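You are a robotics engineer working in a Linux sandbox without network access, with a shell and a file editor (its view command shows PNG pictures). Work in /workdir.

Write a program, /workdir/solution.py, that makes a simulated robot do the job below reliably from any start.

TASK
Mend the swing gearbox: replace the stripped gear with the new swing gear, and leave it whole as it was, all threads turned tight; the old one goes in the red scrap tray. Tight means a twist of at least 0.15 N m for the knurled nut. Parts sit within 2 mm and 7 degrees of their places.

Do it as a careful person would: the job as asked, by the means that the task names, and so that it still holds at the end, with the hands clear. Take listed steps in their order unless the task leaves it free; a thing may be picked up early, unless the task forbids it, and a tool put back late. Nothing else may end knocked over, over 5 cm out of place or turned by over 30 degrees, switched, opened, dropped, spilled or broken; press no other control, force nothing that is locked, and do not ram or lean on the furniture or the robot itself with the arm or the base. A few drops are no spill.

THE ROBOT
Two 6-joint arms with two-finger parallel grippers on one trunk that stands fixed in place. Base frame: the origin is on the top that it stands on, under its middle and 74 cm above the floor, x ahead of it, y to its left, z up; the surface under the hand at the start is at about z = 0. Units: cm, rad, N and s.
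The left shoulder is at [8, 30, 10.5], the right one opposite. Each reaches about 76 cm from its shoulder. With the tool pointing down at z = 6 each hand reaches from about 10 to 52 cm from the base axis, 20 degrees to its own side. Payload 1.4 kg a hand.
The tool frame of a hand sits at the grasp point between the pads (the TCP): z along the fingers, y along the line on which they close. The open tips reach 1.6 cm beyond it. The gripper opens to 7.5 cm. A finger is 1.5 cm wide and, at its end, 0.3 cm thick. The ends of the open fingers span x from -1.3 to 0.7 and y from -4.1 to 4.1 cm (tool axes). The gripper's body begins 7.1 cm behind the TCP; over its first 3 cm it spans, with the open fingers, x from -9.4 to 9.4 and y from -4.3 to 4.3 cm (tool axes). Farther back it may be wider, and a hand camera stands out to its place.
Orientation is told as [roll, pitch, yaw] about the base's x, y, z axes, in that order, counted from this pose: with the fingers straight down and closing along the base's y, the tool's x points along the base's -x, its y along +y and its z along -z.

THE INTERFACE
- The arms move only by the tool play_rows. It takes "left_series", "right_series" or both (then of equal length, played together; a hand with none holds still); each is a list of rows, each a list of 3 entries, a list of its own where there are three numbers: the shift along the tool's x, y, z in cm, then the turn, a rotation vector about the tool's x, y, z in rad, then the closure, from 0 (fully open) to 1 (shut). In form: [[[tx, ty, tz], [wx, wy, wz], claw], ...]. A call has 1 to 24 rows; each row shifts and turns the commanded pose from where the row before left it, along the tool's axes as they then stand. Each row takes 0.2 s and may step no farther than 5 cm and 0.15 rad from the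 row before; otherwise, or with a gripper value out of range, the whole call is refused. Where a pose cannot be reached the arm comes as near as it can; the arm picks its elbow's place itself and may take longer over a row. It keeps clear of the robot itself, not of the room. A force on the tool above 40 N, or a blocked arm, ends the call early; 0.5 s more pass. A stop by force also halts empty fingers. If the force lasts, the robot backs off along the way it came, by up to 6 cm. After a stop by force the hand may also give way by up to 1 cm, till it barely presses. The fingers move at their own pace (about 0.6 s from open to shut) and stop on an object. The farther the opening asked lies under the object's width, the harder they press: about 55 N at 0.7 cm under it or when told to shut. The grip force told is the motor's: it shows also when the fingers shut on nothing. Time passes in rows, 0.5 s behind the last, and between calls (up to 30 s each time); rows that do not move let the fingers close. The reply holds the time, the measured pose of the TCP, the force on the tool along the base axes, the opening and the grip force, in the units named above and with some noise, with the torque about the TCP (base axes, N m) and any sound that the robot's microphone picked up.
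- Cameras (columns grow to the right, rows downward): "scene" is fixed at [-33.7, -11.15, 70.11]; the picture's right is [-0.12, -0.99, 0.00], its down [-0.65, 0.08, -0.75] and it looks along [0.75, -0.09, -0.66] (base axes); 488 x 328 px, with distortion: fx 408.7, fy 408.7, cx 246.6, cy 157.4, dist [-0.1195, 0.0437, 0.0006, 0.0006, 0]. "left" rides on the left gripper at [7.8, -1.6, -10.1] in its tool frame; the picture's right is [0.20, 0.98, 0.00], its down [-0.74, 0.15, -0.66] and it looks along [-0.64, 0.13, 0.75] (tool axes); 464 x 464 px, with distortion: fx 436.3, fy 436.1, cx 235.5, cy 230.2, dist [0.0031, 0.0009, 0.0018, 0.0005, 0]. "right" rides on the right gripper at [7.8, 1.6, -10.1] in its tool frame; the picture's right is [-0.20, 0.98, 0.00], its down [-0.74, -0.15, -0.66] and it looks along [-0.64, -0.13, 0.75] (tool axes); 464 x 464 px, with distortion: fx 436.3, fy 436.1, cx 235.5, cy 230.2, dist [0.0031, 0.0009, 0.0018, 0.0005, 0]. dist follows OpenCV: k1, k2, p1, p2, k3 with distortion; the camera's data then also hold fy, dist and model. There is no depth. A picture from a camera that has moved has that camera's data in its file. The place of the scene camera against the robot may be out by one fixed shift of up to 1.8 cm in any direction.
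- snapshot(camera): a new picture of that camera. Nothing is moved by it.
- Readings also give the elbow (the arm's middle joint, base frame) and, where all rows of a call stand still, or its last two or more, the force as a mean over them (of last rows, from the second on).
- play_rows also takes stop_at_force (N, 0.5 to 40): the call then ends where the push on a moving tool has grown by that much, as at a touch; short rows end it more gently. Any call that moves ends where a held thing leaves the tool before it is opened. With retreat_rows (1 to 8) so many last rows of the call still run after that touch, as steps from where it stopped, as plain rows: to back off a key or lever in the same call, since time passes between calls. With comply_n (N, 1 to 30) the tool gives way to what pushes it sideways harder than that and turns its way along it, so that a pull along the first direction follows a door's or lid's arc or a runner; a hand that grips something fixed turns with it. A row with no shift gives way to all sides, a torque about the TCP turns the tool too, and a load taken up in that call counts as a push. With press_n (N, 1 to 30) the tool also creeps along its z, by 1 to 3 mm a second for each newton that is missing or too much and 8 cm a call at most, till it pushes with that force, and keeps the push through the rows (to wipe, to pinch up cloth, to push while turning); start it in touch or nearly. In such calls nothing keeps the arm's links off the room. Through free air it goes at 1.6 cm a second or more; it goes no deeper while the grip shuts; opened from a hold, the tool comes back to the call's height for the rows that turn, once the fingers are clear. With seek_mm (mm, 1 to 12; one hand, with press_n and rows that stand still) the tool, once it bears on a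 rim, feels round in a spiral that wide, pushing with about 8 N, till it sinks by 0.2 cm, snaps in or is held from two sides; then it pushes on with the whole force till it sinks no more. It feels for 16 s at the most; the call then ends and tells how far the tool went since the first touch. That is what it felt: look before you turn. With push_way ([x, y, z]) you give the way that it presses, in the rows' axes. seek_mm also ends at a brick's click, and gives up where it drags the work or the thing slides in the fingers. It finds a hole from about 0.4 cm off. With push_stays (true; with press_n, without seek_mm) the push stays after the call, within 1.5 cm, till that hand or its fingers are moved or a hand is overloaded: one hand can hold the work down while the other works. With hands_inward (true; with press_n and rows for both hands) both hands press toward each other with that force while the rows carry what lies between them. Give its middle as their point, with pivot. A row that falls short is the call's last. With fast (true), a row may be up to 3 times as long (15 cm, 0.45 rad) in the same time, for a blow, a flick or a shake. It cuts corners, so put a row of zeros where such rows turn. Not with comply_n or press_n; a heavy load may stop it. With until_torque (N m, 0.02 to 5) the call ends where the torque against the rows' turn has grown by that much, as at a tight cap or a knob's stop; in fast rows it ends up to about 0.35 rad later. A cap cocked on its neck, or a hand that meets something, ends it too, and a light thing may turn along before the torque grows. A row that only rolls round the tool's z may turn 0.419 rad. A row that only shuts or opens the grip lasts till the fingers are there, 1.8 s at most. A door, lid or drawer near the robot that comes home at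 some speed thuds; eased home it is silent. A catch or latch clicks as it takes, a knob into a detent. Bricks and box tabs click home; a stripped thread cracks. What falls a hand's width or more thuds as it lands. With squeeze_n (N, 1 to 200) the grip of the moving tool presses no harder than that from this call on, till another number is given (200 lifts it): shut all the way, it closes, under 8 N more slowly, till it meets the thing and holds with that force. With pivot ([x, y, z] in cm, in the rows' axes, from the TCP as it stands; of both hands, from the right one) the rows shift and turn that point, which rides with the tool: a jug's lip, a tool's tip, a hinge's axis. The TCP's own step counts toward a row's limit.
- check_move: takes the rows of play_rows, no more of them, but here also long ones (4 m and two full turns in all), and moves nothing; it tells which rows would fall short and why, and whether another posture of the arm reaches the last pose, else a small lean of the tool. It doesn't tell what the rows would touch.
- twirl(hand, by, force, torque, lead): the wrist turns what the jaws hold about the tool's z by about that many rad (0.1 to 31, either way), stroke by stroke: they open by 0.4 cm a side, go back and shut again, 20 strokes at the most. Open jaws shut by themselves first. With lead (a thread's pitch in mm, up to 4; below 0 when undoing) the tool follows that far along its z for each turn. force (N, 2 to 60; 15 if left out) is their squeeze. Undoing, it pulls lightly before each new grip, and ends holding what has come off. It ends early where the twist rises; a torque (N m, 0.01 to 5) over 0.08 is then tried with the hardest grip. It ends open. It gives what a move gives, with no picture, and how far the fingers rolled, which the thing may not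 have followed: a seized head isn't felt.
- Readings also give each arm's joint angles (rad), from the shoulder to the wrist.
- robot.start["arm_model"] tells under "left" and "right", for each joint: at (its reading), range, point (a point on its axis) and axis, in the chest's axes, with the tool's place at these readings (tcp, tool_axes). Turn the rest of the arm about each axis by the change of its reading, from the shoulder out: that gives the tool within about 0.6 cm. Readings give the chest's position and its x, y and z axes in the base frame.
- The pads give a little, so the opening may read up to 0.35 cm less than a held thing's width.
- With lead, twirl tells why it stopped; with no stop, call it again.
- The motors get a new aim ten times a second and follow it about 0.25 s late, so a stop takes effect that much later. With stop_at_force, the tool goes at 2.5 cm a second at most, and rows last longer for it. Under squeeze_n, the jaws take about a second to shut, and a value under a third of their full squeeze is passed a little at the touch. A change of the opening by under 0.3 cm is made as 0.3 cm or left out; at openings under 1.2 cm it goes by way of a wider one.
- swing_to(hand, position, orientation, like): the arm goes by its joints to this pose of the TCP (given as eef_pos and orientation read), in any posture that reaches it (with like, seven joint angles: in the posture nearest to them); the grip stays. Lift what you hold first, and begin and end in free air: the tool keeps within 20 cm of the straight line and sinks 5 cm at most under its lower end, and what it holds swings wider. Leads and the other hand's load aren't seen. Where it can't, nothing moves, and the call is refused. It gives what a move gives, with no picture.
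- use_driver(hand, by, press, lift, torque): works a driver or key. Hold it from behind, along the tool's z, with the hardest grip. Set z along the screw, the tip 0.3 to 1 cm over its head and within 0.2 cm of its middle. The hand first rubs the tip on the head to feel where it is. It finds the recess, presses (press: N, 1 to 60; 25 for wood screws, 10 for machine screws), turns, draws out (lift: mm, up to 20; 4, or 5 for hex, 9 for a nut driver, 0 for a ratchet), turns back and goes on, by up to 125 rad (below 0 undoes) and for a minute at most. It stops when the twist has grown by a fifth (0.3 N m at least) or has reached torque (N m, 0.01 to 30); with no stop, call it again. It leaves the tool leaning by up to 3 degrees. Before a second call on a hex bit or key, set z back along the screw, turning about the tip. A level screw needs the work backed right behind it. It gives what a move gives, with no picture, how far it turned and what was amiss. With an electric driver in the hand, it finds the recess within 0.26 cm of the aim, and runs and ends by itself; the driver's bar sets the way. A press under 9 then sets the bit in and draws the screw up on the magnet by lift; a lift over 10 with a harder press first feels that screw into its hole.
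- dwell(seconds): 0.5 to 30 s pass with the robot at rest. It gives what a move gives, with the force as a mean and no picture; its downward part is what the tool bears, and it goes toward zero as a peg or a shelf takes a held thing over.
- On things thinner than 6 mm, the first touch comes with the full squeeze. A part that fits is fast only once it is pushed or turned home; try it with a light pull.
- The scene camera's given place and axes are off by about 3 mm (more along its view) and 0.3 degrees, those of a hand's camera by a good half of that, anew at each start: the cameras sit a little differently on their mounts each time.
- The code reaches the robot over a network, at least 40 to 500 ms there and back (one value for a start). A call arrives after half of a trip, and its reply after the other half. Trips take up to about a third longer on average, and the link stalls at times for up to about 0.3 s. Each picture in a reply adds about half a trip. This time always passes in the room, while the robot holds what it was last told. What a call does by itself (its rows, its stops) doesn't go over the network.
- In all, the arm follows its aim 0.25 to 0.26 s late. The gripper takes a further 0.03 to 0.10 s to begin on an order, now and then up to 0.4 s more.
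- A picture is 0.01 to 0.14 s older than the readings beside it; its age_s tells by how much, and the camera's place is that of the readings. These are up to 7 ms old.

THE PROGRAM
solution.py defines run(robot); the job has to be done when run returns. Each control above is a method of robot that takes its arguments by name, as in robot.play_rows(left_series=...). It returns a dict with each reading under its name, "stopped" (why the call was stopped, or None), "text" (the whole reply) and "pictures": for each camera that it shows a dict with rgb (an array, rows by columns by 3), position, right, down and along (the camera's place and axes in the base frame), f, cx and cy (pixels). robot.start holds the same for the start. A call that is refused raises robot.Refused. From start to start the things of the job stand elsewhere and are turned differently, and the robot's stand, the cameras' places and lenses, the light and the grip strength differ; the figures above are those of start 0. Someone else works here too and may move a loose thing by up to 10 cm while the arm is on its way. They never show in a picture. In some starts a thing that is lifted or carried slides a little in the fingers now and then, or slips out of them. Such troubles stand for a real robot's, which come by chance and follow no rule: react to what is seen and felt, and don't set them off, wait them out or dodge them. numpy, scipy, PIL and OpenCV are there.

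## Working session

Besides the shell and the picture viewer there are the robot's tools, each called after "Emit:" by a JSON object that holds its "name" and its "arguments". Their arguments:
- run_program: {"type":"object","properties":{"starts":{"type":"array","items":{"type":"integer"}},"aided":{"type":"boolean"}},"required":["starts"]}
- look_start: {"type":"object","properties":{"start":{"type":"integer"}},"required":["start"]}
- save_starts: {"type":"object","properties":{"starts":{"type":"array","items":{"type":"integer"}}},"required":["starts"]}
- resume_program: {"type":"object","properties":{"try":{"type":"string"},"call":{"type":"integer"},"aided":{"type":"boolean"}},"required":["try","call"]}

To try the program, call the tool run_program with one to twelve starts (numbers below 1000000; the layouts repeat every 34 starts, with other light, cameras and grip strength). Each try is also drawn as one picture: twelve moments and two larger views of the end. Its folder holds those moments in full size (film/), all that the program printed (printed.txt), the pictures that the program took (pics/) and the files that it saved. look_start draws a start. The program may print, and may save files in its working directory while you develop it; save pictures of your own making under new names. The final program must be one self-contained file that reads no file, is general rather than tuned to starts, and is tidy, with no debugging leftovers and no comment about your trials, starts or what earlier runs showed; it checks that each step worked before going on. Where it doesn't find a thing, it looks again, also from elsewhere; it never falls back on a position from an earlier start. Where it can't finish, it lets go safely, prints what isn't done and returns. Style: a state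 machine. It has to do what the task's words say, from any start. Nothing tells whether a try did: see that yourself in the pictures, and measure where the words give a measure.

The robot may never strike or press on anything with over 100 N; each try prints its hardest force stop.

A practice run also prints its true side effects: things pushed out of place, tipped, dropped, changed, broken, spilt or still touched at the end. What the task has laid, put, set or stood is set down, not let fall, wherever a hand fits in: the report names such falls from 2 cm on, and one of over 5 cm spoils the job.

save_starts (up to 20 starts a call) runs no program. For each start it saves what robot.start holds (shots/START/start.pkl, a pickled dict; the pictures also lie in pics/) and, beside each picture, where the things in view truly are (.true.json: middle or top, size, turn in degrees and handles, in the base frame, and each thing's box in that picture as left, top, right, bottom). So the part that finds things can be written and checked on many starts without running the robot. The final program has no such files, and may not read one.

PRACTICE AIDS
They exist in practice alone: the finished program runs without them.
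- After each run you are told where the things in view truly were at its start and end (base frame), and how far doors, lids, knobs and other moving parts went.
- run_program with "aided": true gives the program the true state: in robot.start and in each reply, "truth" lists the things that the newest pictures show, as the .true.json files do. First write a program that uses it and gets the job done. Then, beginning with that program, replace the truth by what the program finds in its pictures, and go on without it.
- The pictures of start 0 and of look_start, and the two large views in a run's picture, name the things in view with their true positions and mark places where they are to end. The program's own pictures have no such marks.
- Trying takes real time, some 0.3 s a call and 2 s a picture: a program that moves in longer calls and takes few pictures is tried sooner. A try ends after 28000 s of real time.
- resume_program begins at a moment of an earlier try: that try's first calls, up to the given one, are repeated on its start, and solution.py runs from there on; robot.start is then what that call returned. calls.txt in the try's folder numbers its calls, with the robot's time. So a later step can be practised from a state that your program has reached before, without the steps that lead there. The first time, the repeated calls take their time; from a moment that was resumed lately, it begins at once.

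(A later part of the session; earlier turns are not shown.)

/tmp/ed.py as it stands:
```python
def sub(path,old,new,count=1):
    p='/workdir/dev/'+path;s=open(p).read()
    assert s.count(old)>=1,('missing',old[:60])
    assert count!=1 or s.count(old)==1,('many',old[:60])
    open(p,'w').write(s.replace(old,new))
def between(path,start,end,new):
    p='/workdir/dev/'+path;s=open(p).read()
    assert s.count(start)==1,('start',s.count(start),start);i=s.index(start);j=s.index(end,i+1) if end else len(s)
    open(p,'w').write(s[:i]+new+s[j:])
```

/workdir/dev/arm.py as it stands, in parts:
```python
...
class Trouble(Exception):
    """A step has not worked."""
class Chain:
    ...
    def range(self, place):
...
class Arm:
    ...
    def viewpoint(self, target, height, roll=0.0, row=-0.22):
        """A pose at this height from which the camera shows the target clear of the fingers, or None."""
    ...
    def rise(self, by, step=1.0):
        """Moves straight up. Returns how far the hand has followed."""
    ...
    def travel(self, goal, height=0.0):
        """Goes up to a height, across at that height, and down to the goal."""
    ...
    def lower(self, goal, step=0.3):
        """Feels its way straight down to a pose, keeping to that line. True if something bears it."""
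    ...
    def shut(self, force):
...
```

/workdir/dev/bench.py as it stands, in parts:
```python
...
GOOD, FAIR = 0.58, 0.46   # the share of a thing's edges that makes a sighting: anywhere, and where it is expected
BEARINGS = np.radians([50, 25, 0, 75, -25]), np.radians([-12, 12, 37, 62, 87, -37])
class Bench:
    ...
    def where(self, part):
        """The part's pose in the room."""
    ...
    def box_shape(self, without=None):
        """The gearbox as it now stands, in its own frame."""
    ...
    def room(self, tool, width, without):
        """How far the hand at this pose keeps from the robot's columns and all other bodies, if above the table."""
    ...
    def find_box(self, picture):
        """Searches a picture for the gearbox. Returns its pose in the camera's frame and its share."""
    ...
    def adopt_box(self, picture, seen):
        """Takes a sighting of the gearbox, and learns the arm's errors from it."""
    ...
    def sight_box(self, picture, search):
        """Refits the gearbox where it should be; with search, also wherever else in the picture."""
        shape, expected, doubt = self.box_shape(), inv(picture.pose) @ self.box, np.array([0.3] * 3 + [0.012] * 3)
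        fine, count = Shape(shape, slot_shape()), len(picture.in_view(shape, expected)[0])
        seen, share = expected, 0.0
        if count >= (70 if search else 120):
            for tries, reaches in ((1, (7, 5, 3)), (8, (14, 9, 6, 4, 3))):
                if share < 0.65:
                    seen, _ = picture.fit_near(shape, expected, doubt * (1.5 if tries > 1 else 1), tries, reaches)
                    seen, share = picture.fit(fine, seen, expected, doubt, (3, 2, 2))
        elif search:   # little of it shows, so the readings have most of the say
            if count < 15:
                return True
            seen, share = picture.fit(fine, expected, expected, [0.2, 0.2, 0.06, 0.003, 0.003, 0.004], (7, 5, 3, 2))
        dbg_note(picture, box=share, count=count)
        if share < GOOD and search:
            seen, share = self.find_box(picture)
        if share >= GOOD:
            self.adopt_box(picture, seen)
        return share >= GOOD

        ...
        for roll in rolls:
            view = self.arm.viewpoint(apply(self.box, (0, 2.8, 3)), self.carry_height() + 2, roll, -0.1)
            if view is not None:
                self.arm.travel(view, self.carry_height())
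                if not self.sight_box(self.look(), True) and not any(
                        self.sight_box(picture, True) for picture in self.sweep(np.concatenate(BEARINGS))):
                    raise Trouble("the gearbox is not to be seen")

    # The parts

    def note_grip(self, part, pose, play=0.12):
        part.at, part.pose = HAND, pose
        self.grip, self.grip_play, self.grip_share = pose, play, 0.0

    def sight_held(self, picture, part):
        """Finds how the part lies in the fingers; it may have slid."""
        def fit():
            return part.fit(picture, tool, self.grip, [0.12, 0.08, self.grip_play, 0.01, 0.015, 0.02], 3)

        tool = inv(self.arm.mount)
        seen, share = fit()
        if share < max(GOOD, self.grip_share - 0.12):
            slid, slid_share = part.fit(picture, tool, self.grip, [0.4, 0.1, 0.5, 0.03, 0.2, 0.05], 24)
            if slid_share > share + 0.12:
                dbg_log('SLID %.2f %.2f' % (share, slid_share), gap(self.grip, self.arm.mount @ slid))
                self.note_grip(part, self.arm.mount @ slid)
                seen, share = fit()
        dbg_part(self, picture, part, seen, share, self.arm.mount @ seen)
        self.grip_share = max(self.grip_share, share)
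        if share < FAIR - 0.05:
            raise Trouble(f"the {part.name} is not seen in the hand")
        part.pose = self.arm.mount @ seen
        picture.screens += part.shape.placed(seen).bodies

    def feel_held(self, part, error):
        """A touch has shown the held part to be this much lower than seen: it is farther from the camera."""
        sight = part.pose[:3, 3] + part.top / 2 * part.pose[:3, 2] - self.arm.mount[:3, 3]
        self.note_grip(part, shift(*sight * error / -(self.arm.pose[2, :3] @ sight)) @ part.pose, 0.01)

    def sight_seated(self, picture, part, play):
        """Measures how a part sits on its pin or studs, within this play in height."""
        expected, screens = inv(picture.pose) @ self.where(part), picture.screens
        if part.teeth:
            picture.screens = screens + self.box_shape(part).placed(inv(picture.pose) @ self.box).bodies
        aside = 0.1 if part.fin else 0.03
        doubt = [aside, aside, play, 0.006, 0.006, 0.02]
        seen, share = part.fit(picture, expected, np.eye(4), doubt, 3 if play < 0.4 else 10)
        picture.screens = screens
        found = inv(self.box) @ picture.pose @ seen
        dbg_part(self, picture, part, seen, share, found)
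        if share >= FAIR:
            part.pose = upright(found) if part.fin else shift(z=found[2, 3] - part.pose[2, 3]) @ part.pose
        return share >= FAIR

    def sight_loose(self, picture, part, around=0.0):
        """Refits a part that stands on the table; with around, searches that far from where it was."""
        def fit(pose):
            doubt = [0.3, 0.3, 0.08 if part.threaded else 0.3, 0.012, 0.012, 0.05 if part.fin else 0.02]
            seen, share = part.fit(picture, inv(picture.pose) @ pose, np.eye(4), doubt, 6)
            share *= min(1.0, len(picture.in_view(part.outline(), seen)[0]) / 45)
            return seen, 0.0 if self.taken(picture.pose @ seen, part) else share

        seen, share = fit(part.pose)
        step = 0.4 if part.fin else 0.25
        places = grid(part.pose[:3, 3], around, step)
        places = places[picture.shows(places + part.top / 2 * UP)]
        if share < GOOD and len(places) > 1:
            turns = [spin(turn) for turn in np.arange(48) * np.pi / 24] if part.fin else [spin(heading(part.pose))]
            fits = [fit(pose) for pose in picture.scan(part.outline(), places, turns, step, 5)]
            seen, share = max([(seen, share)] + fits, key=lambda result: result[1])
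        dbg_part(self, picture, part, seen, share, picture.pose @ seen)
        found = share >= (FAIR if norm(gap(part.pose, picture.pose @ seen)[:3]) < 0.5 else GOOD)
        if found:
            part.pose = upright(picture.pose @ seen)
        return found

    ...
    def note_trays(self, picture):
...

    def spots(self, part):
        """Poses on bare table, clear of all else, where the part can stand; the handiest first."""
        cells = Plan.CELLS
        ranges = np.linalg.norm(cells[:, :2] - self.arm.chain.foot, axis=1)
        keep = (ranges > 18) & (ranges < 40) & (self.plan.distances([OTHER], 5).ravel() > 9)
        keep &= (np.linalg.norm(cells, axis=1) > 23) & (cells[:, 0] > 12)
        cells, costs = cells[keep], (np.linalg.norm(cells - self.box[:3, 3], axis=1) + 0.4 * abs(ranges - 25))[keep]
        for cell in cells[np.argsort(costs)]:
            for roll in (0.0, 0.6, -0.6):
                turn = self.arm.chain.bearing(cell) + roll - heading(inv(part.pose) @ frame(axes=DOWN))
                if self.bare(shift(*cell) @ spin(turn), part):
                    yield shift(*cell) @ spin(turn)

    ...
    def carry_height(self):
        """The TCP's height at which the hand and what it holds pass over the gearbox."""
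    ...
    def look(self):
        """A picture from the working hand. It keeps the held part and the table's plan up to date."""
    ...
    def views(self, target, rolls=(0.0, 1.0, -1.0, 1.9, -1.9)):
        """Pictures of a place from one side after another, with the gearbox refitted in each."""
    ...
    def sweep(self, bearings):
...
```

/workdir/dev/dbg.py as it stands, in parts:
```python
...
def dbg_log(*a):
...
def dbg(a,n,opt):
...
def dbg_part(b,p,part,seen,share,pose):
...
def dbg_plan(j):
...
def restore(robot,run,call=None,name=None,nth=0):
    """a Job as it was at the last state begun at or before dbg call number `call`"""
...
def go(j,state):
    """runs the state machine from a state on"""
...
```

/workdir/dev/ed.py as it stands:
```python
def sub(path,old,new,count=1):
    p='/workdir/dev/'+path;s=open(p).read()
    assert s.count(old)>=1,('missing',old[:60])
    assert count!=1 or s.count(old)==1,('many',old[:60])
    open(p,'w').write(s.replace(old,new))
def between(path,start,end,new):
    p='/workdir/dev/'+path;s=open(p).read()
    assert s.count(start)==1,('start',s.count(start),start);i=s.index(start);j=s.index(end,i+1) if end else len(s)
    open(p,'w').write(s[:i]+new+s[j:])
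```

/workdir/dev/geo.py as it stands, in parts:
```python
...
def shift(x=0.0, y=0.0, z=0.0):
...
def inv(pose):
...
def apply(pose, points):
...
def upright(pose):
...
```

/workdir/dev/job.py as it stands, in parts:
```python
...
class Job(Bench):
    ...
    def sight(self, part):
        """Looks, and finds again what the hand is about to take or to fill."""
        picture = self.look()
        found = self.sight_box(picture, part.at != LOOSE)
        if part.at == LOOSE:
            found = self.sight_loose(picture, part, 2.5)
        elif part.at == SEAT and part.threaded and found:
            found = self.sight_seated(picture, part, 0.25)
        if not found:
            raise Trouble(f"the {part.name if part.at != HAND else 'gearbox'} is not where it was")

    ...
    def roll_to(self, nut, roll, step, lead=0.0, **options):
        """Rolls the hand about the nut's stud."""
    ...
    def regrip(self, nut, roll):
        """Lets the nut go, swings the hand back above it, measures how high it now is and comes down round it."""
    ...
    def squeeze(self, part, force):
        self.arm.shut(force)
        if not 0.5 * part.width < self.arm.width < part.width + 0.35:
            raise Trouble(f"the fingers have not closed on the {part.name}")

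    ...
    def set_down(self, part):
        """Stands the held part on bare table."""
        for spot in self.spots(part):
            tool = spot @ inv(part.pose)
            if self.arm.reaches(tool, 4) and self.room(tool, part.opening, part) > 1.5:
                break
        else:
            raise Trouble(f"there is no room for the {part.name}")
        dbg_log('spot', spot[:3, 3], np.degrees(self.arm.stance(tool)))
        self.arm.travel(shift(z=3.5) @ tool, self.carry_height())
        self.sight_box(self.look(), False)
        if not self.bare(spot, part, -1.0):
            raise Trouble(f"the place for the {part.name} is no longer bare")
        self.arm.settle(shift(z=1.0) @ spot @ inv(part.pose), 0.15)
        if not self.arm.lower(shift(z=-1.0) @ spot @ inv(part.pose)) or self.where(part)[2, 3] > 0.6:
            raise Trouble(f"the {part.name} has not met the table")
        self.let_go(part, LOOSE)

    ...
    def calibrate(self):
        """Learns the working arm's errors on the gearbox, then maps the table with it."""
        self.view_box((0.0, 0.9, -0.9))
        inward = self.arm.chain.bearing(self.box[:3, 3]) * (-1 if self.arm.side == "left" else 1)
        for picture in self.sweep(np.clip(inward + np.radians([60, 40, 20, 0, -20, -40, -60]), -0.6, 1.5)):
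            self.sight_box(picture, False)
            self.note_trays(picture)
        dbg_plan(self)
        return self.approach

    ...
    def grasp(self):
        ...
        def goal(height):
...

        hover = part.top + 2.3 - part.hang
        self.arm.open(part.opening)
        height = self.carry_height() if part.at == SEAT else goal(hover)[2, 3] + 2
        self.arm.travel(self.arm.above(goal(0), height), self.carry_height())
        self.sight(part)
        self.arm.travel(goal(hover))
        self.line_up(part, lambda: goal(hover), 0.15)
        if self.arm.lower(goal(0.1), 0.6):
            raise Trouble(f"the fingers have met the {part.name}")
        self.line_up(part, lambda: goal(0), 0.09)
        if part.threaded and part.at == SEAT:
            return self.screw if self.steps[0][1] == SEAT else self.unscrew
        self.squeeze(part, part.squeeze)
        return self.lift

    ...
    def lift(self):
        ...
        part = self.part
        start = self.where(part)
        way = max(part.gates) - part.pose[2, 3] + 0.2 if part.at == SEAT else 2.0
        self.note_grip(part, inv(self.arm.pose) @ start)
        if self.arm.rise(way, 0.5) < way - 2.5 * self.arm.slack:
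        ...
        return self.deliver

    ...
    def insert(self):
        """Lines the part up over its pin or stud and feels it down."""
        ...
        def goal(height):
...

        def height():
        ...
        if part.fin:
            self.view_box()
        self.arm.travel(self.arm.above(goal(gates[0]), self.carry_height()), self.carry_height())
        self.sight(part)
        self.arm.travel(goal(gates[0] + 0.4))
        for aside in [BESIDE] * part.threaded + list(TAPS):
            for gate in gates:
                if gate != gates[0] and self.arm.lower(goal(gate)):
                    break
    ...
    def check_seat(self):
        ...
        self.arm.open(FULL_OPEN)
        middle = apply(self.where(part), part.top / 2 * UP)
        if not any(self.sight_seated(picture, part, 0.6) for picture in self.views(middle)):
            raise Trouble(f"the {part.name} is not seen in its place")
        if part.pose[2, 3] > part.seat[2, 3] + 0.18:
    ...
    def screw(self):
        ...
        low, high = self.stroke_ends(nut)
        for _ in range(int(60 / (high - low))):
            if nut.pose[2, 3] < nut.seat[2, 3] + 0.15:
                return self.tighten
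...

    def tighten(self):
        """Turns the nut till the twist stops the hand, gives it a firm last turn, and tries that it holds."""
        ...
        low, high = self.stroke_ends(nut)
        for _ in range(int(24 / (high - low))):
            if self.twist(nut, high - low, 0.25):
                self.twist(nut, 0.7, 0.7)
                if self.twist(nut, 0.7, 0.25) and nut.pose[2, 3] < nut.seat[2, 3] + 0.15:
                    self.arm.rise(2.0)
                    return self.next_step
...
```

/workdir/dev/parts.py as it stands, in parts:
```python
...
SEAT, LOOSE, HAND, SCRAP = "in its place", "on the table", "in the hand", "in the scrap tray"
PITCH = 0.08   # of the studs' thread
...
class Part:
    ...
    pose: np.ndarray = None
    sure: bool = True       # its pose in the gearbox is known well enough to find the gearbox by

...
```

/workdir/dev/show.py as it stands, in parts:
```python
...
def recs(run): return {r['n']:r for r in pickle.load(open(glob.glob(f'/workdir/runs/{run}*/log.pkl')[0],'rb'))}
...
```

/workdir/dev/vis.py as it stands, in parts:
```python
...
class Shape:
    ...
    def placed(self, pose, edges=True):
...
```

View /workdir/tmp/a.png

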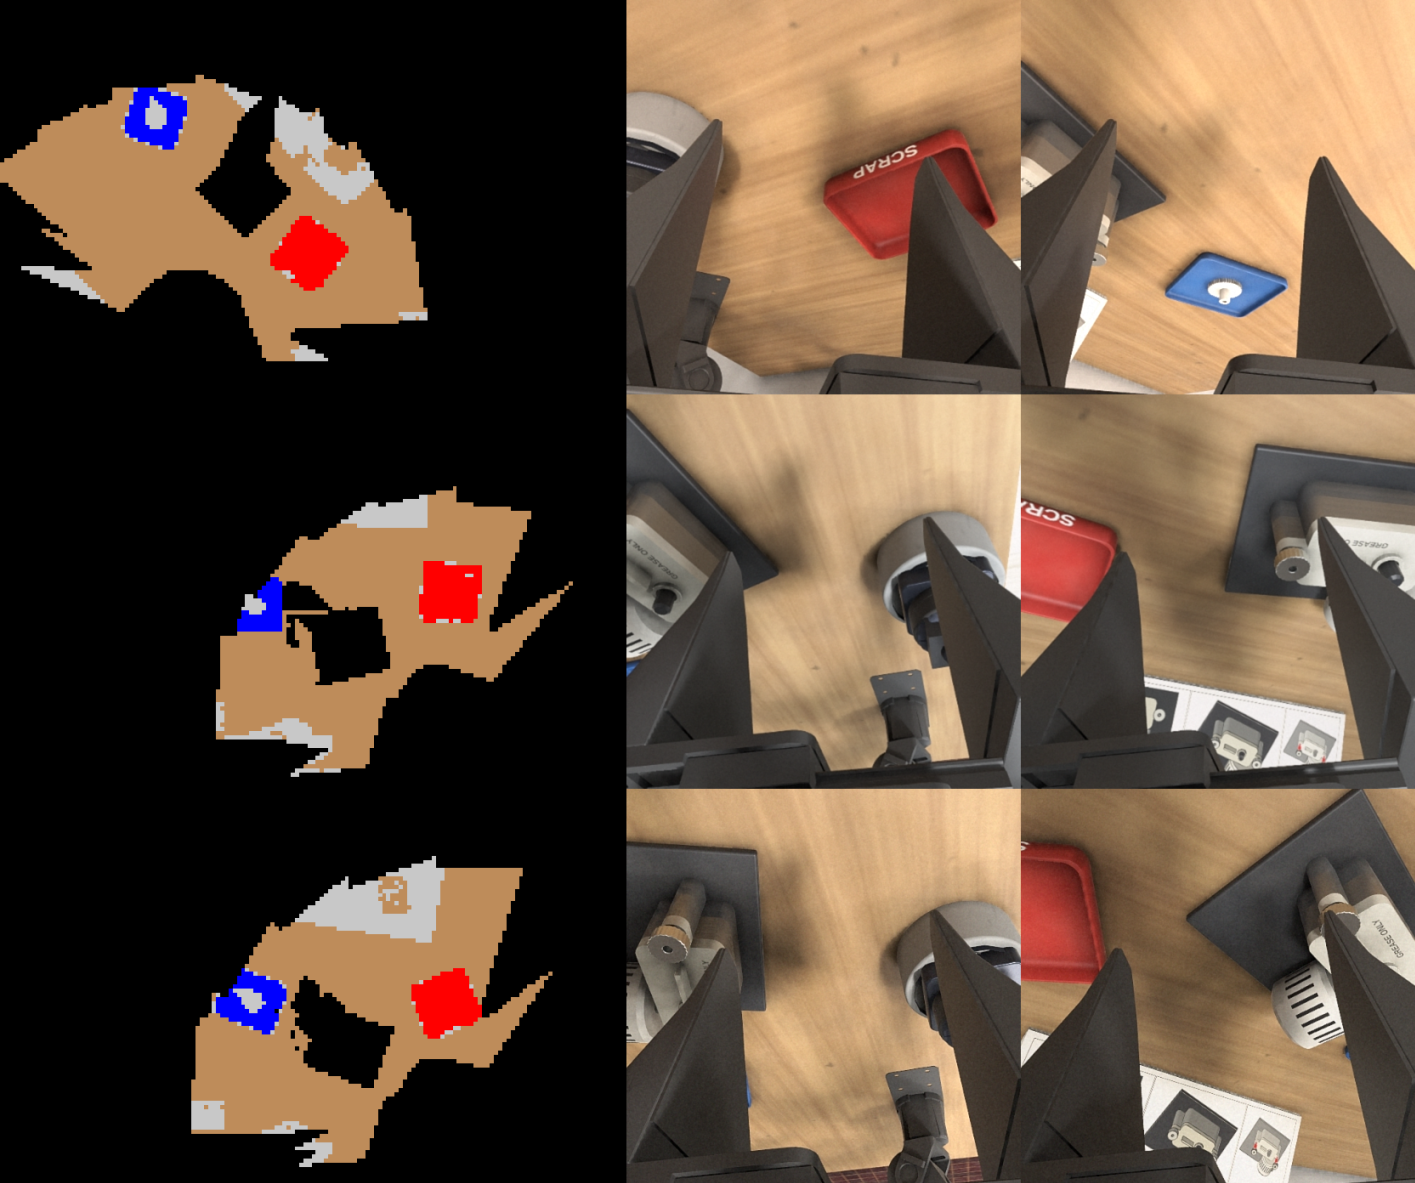

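```bash
cd /workdir && grep -m1 -B8 "TROUBLE" runs/036_start122/log.txt | cut -c1-150; grep -h "hand" runs/036_start122/log.txt | grep "^  #" | head -4 | cut -c1-100; python3 dev/sum.py 036 | grep -v "not where it was\|no room\|not seen in the hand" | cut -c1-190; sed -n '/== grasp stripped gear/,/TROUBLE/p' runs/036_start124/log.txt | head -20 | cut -c1-150; grep "^twist\|first nut place\|^== tighten\|TROUBLE" runs/036_start124/log.txt | tail -42 | cut -c1-30,100-140 | awk '{printf "%s | ",$0}'
```

```text
    .137 l1  t=214.7 p=[32.82 15.37  9.33] s=[116.   0.   0.] e=[ 0.05  0.09 -0.28] F=[ 0. -1. -1.] Mz=0.03 w=2.12 g=21.5 
pull 0.42
== lift first nut (call 137, t=214.7)
    .138 l1  t=215.6 p=[32.67 15.4   9.73] s=[116.  -0.   0.] e=[-0.1   0.11 -0.25] F=[ 0.  0. -1.] Mz=0.02 w=2.12 g=22.4 
== deliver first nut (call 138, t=215.6)
SLID 0.22 0.57 [ 0.3   0.04  0.63  0.04 -0.07 -0.01]
  #139 first nut hand 0.60 [ 0.52 -0.14  1.57] [-4.2 -0.3] 39
== put_aside first nut (call 139, t=215.6)
TROUBLE there is no room for the first nut
  #139 first nut hand 0.60 [ 0.52 -0.14  1.57] [-4.2 -0.3] 39
  #145 first nut hand 0.62 [ 0.55 -0.1   1.58] [-4.1 -0.3] 39
  #146 first nut hand 0.57 [ 0.52 -0.09  1.56] [-4.2 -0.3] 39
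  #150 first nut hand 0.60 [ 0.52 -0.1   1.57] [-4.2 -0.3] 39
## 036_start119 withdraw second nut (call 744, t=1012.6)
## 036_start121 withdraw (call 953, t=1164.5)
## 036_start122 withdraw first nut (call 176, t=308.2)
    deliver first nut (call 138, t=215.6) | SLID 0.22 0.57 [ 0.3   0.04  0.63  0.04 -0.07 -0.01]
## 036_start123 withdraw (call 1009, t=1352.2)
## 036_start124 withdraw (call 981, t=1247.7)
    deliver first nut (call 121, t=190.5) | SLID 0.52 0.81 [ 0.05 -0.3   0.13 -0.05 -0.03  0.  ]
    grasp stripped gear (call 302, t=438.7) | TROUBLE the fingers have met the stripped gear
    insert first nut (call 762, t=965.8) | SLID 0.55 0.77 [ 0.06 -0.02 -0.02 -0.   -0.06 -0.  ]
    tighten first nut (call 872, t=1088.6) | TROUBLE the first nut does not come tight
## 036_start125 withdraw second nut (call 767, t=1026.4)
## 036_start126 withdraw second nut (call 279, t=377.5)
    deliver first nut (call 123, t=186.7) | SLID 0.27 0.76 [ 0.27 -0.21  0.4  -0.01 -0.06  0.  ]
    recover second nut (call 261, t=362.0) | SLID 0.16 0.31 [ 0.4   0.14 -0.15  0.02 -0.06 -0.  ]
## 036_start127 withdraw cover (call 330, t=514.2)
    put_aside first nut (call 128, t=218.1) | SLID 0.60 0.79 [-0.06 -0.34 -0.04 -0.04  0.02 -0.  ]
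    deliver second nut (call 261, t=431.4) | SLID 0.25 0.66 [ 0.03 -0.49 -0.09 -0.04 -0.   -0.  ]
## 036_start128 withdraw first nut (call 1106, t=1276.3)
    deliver second nut (call 279, t=385.4) | SLID 0.23 0.55 [-0.45 -0.24 -0.37 -0.02  0.08 -0.  ]
## 036_start129 withdraw cover (call 316, t=463.8)
## 036_start130 withdraw first nut (call 1068, t=1389.8)
## 036_start131 withdraw second nut (call 802, t=920.8)
    deliver first nut (call 137, t=192.5) | SLID 0.53 0.69 [ 0.05 -0.08 -0.06 -0.03  0.03  0.  ]
== grasp stripped gear (call 302, t=438.7)
    .303 l1  t=440.4 p=[23.1  -2.62  7.38] s=[-2.  2. -2.] e=[ 0.06 -0.01 -0.07] F=[-0.  0. -1.] Mz=0.0 w=2.3 g=0.1 
    .304 l10  t=443.1 p=[14.16  9.08 12.18] s=[ 9.  2. -3.] e=[ 0.1  -0.05 -0.01] F=[ 2. -3.  0.] Mz=-0.04 w=2.3 g=0.0 
  #305 box 0.86/204 d=[-0.01 -0.03  0.04] [-0.1  0.  -0.2] z=0.00 tilt=0.3 
    .306 l3  t=445.0 p=[14.05  9.12  7.92] s=[10.  2. -3.] e=[ 0.01 -0.    0.22] F=[ 0. -0. -0.] Mz=0.03 w=2.3 g=0.0 
    .307 l1  t=445.8 p=[14.06  9.17  7.68] s=[10.  2. -3.] e=[0.02 0.05 0.15] F=[0. 1. 0.] Mz=0.01 w=2.3 g=0.0 
  #308 box 0.85/199 d=[ 0.04  0.02 -0.01] [ 0.1 -0.1  0.3] z=-0.01 tilt=0.3 
line_up [-0.01  0.08 -0.01] [ 0.22 -0.27 -0.09]
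    .309 l2  t=447.3 p=[14.12  9.    7.04] s=[ 9.  2. -3.] e=[ 0.07 -0.07  0.12] F=[0. 0. 0.] Mz=0.03 w=2.3 g=0.3 
    .310 l2  t=448.3 p=[14.12  9.06  6.45] s=[ 9.  2. -3.] e=[ 0.1  -0.07  0.13] F=[ 1. -0.  0.] Mz=-0.02 w=2.3 g=0.1 
    .311 l2  t=449.4 p=[14.07  9.15  5.84] s=[ 9.  2. -3.] e=[0.07 0.01 0.12] F=[-0. -0.  1.] Mz=0.0 w=2.3 g=0.2 
    .312 l2  t=450.4 p=[14.04  9.13  5.83] s=[10.  2. -3.] e=[0.04 0.03 0.25] F=[-0.  1.  2.] Mz=-0.03 w=2.3 g=0.0 
    .313 l2  t=451.5 p=[14.07  9.14  5.83] s=[ 9.  2. -3.] e=[0.05 0.06 0.39] F=[-0.  1.  1.] Mz=-0.03 w=2.3 g=0.0 
    .314 l2  t=452.6 p=[14.05  9.14  5.8 ] s=[ 9.  2. -3.] e=[0.02 0.1  0.5 ] F=[0. 0. 4.] Mz=-0.05 w=2.3 g=0.0 
TROUBLE the fingers have met the stripped gear
== grasp stripped gear (call 322, t=461.4)
    .323 l1  t=463.3 p=[12.97 17.2  14.27] s=[-0.  2. -3.] e=[-0.02 -0.05  0.12] F=[-0. -1.  0.] Mz=0.01 w=2.3 g=0.1 
    .324 l5  t=464.9 p=[14.17  9.37 12.31] s=[ 9.  2. -3.] e=[-0.    0.16  0.13] F=[ 0.  1. -1.] Mz=-0.01 w=2.3 g=0.0 
  #325 box 0.87/207 d=[ 0.1  -0.11  0.05] [-0.  -0.2 -0.1] z=0.00 tilt=0.2 
sync [ 2. 14. -6.  1.  0.  7.]
  #53 first nut place 0.73 [ 5 |   #62 first nut place 0.76 [ 5 |   #70 first nut place 0.68 [ 5 |   #78 first nut place 0.73 [ 5 |   #86 first nut place 0.73 [ 5 |   #96 first nut place 0.68 [ 5 |   #106 first nut place 0.68 [  |   #115 first nut place 0.71 [  | TROUBLE the fingers have met t | == tighten second nut (call 69 | twist 0.25 stopped in row 3 (l now the measured one turned 0.10 | twist 0.7 None turned 0.68 | twist 0.25 stopped in row 3 (l now the measured one turned 0.16 | TROUBLE the first nut is not w |   #840 first nut place 0.73 [  |   #850 first nut place 0.75 [  |   #859 first nut place 0.75 [  |   #868 first nut place 0.72 [5 | == tighten first nut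 (call 872 | twist 0.25 None turned 4.10 |   #879 first nut place 0.70 [5 | twist 0.25 None turned 4.11 |   #889 first nut place 0.75 [5 | twist 0.25 None turned 4.10 |   #901 first nut place 0.71 [5 | twist 0.25 None turned 4.10 |   #912 first nut place 0.73 [5 | twist 0.25 None turned 4.09 |   #922 first nut place 0.72 [5 | TROUBLE the first nut does not |   #936 first nut place 0.74 [5 |   #939 first nut place 0.76 [5 |   #944 first nut place 0.72 [5 |   #947 first nut place 0.69 [  | == tighten first nut (call 947 | twist 0.25 stopped in row 21 (s now the measured one turned 2.54 |   #953 first nut place 0.74 [5 | twist 0.7 None turned 0.64 |   #962 first nut place 0.72 [5 | twist 0.25 stopped in row 2 (l now the measured one turned 0.02 |   #973 first nut place 0.72 [5 |   #981 first nut place 0.83 [  | 
```

```bash
cd /workdir && python3 dev/crop.py nut -o 036_start122:139 036_start122:145 036_start126:124 036_start128:280 036_start127:262 031_start103:129 036_start121:$(grep -m1 "nut hand" runs/036_start121/log.txt | sed 's/ *#\([0-9]*\).*/\1/') 036_start124:122; grep -h "nut hand" runs/036_start126/log.txt runs/031_start103/log.txt runs/036_start128/log.txt | cut -c1-80 | awk 'NR<5 || /#(129|13[0-9]|28[0-9]) /'
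```

```text
  #124 first nut hand 0.80 [ 0.24 -0.05  1.76] [-3.8 -0.4] -1
  #127 first nut hand 0.73 [ 0.24 -0.04  1.76] [-3.8 -0.4] -1
  #247 second nut hand 0.17 [ 0.17 -0.48  2.16] [0.2 0.6] 23
  #253 second nut hand 0.16 [ 0.06 -0.47  2.1 ] [0.3 0.6] 23
  #129 first nut hand 0.76 [ 0.21 -0.06  1.79] [-3.  -0.3] 11
  #132 first nut hand 0.68 [ 0.25 -0.03  1.79] [-2.8 -0.3] 11
  #280 second nut hand 0.66 [-0.43 -0.11  2.74] [ 4.7 -0.6] 6
  #283 second nut hand 0.67 [-0.45 -0.1   2.74] [ 4.7 -0.7] 6
```

View /workdir/tmp/a.png

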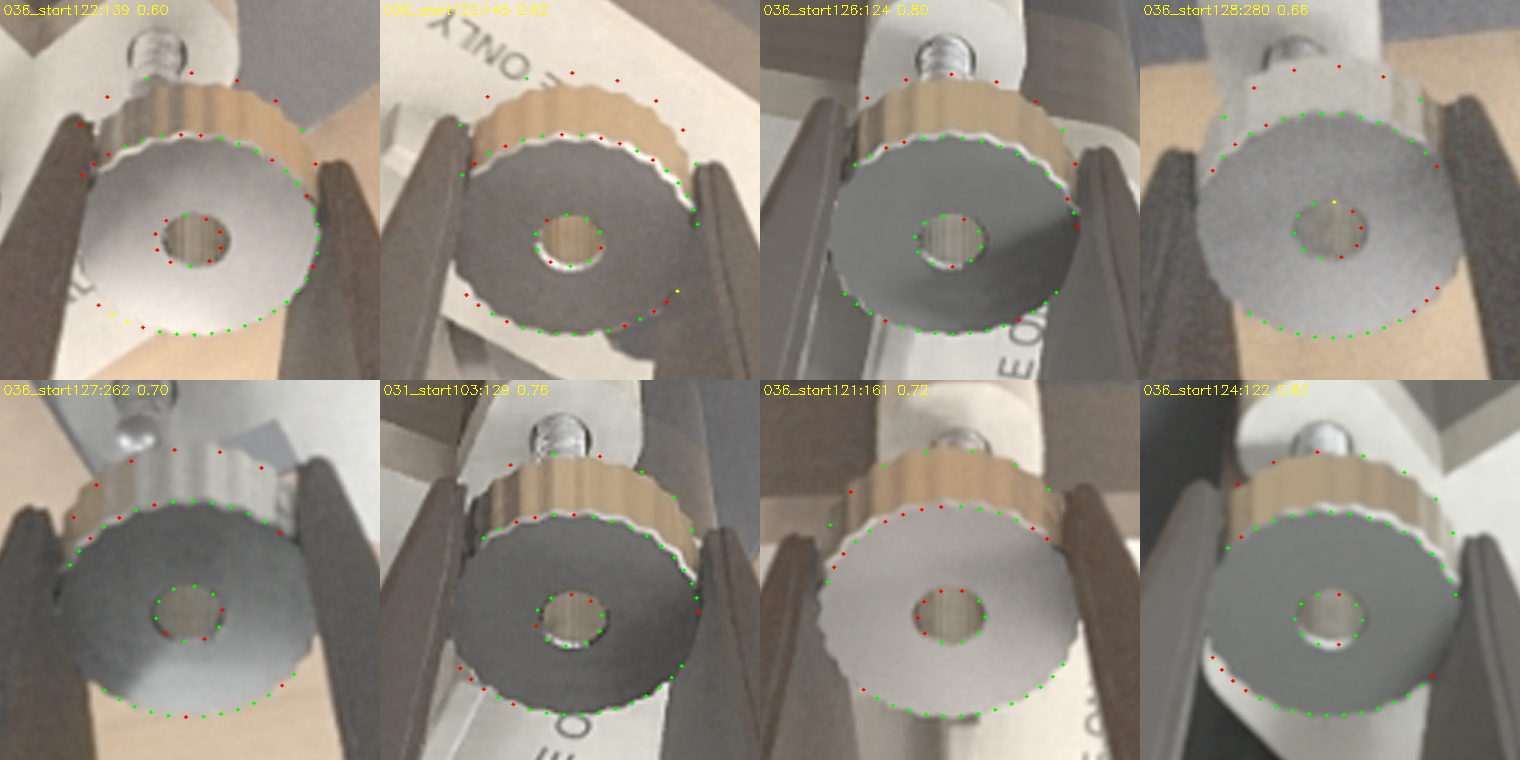

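```bash
cd /workdir && for s in 123 124 125; do grep -m1 -B5 -A14 "TROUBLE the \(cover\|first nut\|new gear\) is not" runs/036_start$s/log.txt | grep -v "^    \.\|^sync\| box " | cut -c1-110; done; python3 - <<'EOF'
import sys;sys.path.insert(0,'dev')
from show import *
r=[r for r in recs('036_start121').values() if r['truth']][5];print(r['truth'][:2])
EOF
```

```text
  #530 cover table 0.88 [ 27.57 -37.27  -0.15] [0.3 0.1] -18
== grasp cover (call 530, t=712.3)
  #533 cover table 0.10 [ 26.27 -34.86  -0.17] [0. 0.] -112
TROUBLE the cover is not where it was
== recover cover (call 533, t=720.1)
== approach cover (call 540, t=729.6)
  #543 cover table 0.25 [ 23.66 -32.09  -0.23] [0. 0.] 164
  #545 cover table 0.93 [ 19.96 -30.97  -0.2 ] [0.1 0. ] -16
  #726 first nut table 0.77 [29.09 16.22 -0.11] [-0.1  0.1] 161
== grasp first nut (call 726, t=925.8)
  #729 first nut table 0.08 [30.85 16.97 -0.11] [ 0. -0.] 161
TROUBLE the first nut is not where it was
== recover first nut (call 729, t=929.5)
== approach first nut (call 737, t=939.6)
  #740 first nut table 0.57 [24.37 23.7  -0.1 ] [ 0. -0.] 161
== grasp new gear (call 392, t=563.0)
  #395 new gear table 0.23 [8.62 9.4  0.3 ] [0. 0.] -8
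TROUBLE the new gear is not where it was
== recover new gear (call 395, t=569.2)
== approach new gear (call 402, t=579.7)
  #405 new gear table 0.87 [7.83 9.6  0.6 ] [-0.1 -0.2] -5
== grasp new gear (call 405, t=584.1)
[{'name': 'swing gear case', 'centre': [29.2, -3.5, 3.8], 'size': [17.0, 15.0, 7.6], 'yaw': -35.0, 'tilt': 0, 'foot_top_z': [0.0, 7.6]}, {'name': 'new swing gear', 'centre': [17.0, 13.5, 1.5], 'size': [4.4, 4.4, 2.2], 'yaw': -54.0, 'tilt': 0, 'foot_top_z': [0.4, 2.6]}]
```

```bash
cd /workdir && python3 - <<'EOF'
import sys;sys.path.insert(0,'dev')
from ed import *
# the gearbox: tracked at FAIR, searched at GOOD
between('bench.py','''        if share < GOOD and search:
''','''    # The parts
''','''        if share < FAIR and search:
            seen, share = self.find_box(picture)
            share *= share >= GOOD
        if share >= FAIR:
            self.adopt_box(picture, seen)
        return share >= FAIR

    def box_views(self, rolls=(0.0, 0.9, -0.9)):
        """Pictures of the whole gearbox from one side after another. Where it is gone, the hand looks all round."""
        for roll in rolls:
            view = self.arm.viewpoint(apply(self.box, (0, 2.8, 3)), self.carry_height() + 2, roll, -0.1)
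            if view is not None:
                self.arm.travel(view, self.carry_height())
                picture = self.look()
                if self.sight_box(picture, True):
                    yield picture
                elif not any(self.sight_box(other, True) for other in self.sweep(np.concatenate(BEARINGS))):
                    raise Trouble("the gearbox is not to be seen")

    def view_box(self):
        next(self.box_views(), None)

''')
between('bench.py','''    def sight_held(''','''    def feel_held(''','''    def sight_held(self, picture, part):
        """Finds how the part lies in the fingers; it may have slid down or swung."""
        def fit():
            return part.fit(picture, tool, self.grip, [0.12, 0.08, self.grip_play, 0.01, 0.015, 0.02], 3)

        tool = inv(self.arm.mount)
        seen, share = fit()
        if share < max(GOOD, self.grip_share - 0.12):
            doubt = [0.15, 0.08, 0.5, 0.02, 0.06, 0.05] if part.threaded else [0.4, 0.1, 0.5, 0.03, 0.2, 0.05]
            slid, slid_share = part.fit(picture, tool, self.grip, doubt, 24)
            if slid_share > max(FAIR, share + 0.12):
                dbg_log('SLID %.2f %.2f' % (share, slid_share), gap(self.grip, self.arm.mount @ slid))
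                self.note_grip(part, self.arm.mount @ slid)
                seen, share = fit()
        dbg_part(self, picture, part, seen, share, self.arm.mount @ seen)
        self.grip_share, part.sure = max(self.grip_share, share), share >= FAIR
        if part.sure:
            part.pose = self.arm.mount @ seen
        picture.screens += part.shape.placed(tool @ part.pose).bodies

''')
between('bench.py','''    def sight_seated(''','''    def sight_loose(''','''    def sight_seated(self, picture, part, play):
        """Measures how a part sits on its pin or studs, within this play in height."""
        pose = part.pose if part.fin else shift(z=part.pose[2, 3] - part.seat[2, 3]) @ part.seat
        box, screens = inv(picture.pose) @ self.box, picture.screens
        if part.teeth:
            picture.screens = screens + self.box_shape(part).placed(box).bodies
        for aside in (0.12,) if part.fin else (0.04, 0.12):
            doubt = [aside, aside, play, 0.006, 0.006, 0.02]
            seen, share = part.fit(picture, box @ pose, np.eye(4), doubt, 4 if play < 0.4 else 10)
            if share >= GOOD:
                break
        picture.screens = screens
        dbg_part(self, picture, part, seen, share, inv(box) @ seen)
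        if share >= FAIR:
            part.pose = upright(inv(box) @ seen) if part.fin else shift(*(inv(box) @ seen)[:3, 3])
        return share >= FAIR

''')
sub('parts.py','''    sure: bool = True       # its pose in the gearbox is known well enough to find the gearbox by''','''    sure: bool = True       # its pose in the gearbox or the hand has been borne out by sight''')
sub('bench.py','''    def spots(self, part):''','''    def map_table(self):
        for picture in self.sweep(np.linspace(1.5, -0.7, 8)):
            self.sight_box(picture, False)
            self.note_trays(picture)

    def spots(self, part):''')
between('job.py','''        self.view_box((0.0, 0.9, -0.9))
''','''        dbg_plan(self)''','''        if not list(self.box_views()):
            raise Trouble("the gearbox is not to be seen")
        self.map_table()
''')
sub('job.py','''        elif part.at == SEAT and part.threaded and found:
            found = self.sight_seated(picture, part, 0.25)
''','''        elif part.at == SEAT and part.threaded:
            found = self.sight_seated(picture, part, 0.25)
        elif part.at == HAND and not part.sure:
            self.set_down(part)
            raise Trouble(f"the {part.name} is not seen well in the hand")
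''')
sub('job.py','''        self.arm.shut(force)
        if not''','''        """Shuts the fingers on the part, which centres it between them."""
        self.grip = inv(self.arm.pose) @ self.where(part)
        self.grip[1, 3] = 0.0
        self.arm.shut(force)
        if not''')
sub('job.py','''        start = self.where(part)
        way =''','''        way =''')
sub('job.py','self.note_grip(part, inv(self.arm.pose) @ start)','self.note_grip(part, self.grip)')
sub('job.py','''self.room(tool, part.opening, part) > 1.5:
                break
        else:
''','''self.room(shift(z=0.5) @ tool, part.opening, part) > 1.5:
                break
        else:
            self.map_table()
''')
sub('job.py','''        if self.arm.lower(goal(0.1), 0.6):
''','''        if self.arm.lower(goal(0.1), 0.6) and self.arm.pose[2, 3] > goal(0.4)[2, 3]:
''')
sub('job.py','''        middle = apply(self.where(part), part.top / 2 * UP)
        if not any(self.sight_seated(picture, part, 0.6) for picture in self.views(middle)):
''','''        if not any(self.sight_seated(picture, part, 0.6) for picture in self.box_views()):
''')
between('job.py','''        for _ in range(int(60 / (high - low))):
''','''    def tighten(''','''        for _ in range(int(40 / (high - low))):
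            if nut.pose[2, 3] < nut.seat[2, 3] + 0.13:
                break
            self.squeeze(nut, 20)
            if nut.pose[2, 3] > nut.rest - 0.1:
                self.arm.rise(-0.4)
            self.roll_to(nut, low, 0.28, PITCH)
            self.regrip(nut, high)
        if nut.pose[2, 3] > nut.rest - 0.12:
            raise Trouble(f"the {nut.name} does not run down")
        return self.tighten

''')
sub('job.py','int(24 / (high - low))','int(45 / (high - low))')
sub('job.py','and nut.pose[2, 3] < nut.seat[2, 3] + 0.15:\n                    self.arm.rise','and nut.pose[2, 3] < nut.seat[2, 3] + 0.22:\n                    self.arm.rise')
sub('job.py','''        self.view_box()
        picture = self.look()
        self.sight_box(picture, True)
        for part in self.nuts + [self.cover]:
            if self.sight_seated(picture, part, 0.1) and part.pose[2, 3] > part.seat[2, 3] + 0.2:
                print(f"The {part.name} does not look right down in its place.")
''','''        unseen = self.nuts + [self.cover]
        for picture in takewhile(lambda _: unseen, self.box_views()):
            unseen = [part for part in unseen
                      if not self.sight_seated(picture, part, 0.1) or part.pose[2, 3] > part.seat[2, 3] + 0.2]
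        for part in unseen:
            print(f"The {part.name} is not seen right down in its place.")
''')
EOF
sed -n '/def inspect/,/return self.withdraw/p' dev/job.py
```

```text
    def inspect(self):
        """Looks the mended gearbox over."""
        self.arm.open(FULL_OPEN)
        unseen = self.nuts + [self.cover]
        for picture in takewhile(lambda _: unseen, self.box_views()):
            unseen = [part for part in unseen
                      if not self.sight_seated(picture, part, 0.1) or part.pose[2, 3] > part.seat[2, 3] + 0.2]
        for part in unseen:
            print(f"The {part.name} is not seen right down in its place.")
        return self.withdraw
```

```bash
cd /workdir && python3 - <<'EOF'
import sys;sys.path.insert(0,'dev')
from ed import *
sub('job.py','''takewhile(lambda _: unseen, self.box_views()):''','''self.box_views():''')
sub('job.py','''part.seat[2, 3] + 0.2]
''','''part.seat[2, 3] + 0.2]
            if not unseen:
                break
''')
sub('bench.py','''        tool = inv(self.arm.mount)
        seen, share = fit()
''','''        if self.arm.width < 0.5 * part.width:
            raise Trouble(f"the {part.name} has slipped out of the fingers")
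        tool = inv(self.arm.mount)
        seen, share = fit()
''')
EOF
cat > solution.py <<'EOF'
import sys;sys.path.insert(0,'/workdir/dev')
import dbg,job
from exph import *
def run(robot):
    j,state=dbg.restore(robot,'031_start104',932)
    j.steps=[(j.cover,SEAT),(j.nuts[0],LOOSE),(j.nuts[0],SEAT)]
    j.map_table()
    dbg.go(j,j.check_seat)
EOF
```

```text
(no output)
```

Emit:
{"name": "resume_program", "arguments": {"try": "031_start104", "call": 933}}

```text
start 104: the program ran to its end; ended at 1862 s after 322 calls; force stops 0; side effects: none; picture: runs/037_start104/film.png
truly, at the start (base frame, cm): swing gear case middle [28.5, -13.6, 3.8], turned -64.0 degrees; new swing gear middle [21.9, 8.2, 1.5], turned -51.0 degrees; worm wheel middle [25.4, -13.6, 5.6], turned -64.0 degrees; gearbox cover middle [26.0, -14.9, 6.5], turned -64.0 degrees; knurled nut middle [23.5, -9.8, 7.0], turned -64.0 degrees; knurled nut middle [28.4, -19.9, 7.0], turned -64.0 degrees; scrap top [55.0, -27.7, 0.4], turned -52.0 degrees; red scrap tray middle [55.0, -27.7, 1.2], turned -52.0 degrees; blue spares tray middle [21.9, 8.2, 0.6], turned -51.0 degrees; gearbox leaflet middle [56.2, 8.0, 13.3], turned -53.0 degrees
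truly, at the end (base frame, cm): swing gear case middle [28.5, -13.7, 3.8], turned -64.0 degrees; worm wheel middle [25.3, -13.6, 5.6], turned -64.0 degrees; gearbox cover middle [26.0, -14.9, 6.4], turned -64.0 degrees; knurled nut middle [23.5, -9.8, 7.0], turned -78.0 degrees; knurled nut middle [28.4, -19.9, 7.0], turned 33.0 degrees; stripped gear middle [55.5, -27.0, 1.5], turned -104.0 degrees; scrap top [55.0, -27.6, 0.4], turned -52.0 degrees; blue spares tray middle [21.9, 8.2, 0.6], turned -51.0 degrees; red scrap tray middle [55.0, -27.6, 1.2], turned -52.0 degrees; gearbox leaflet middle [56.2, 8.0, 13.3], turned -53.0 degrees
The gearbox is mended.
```

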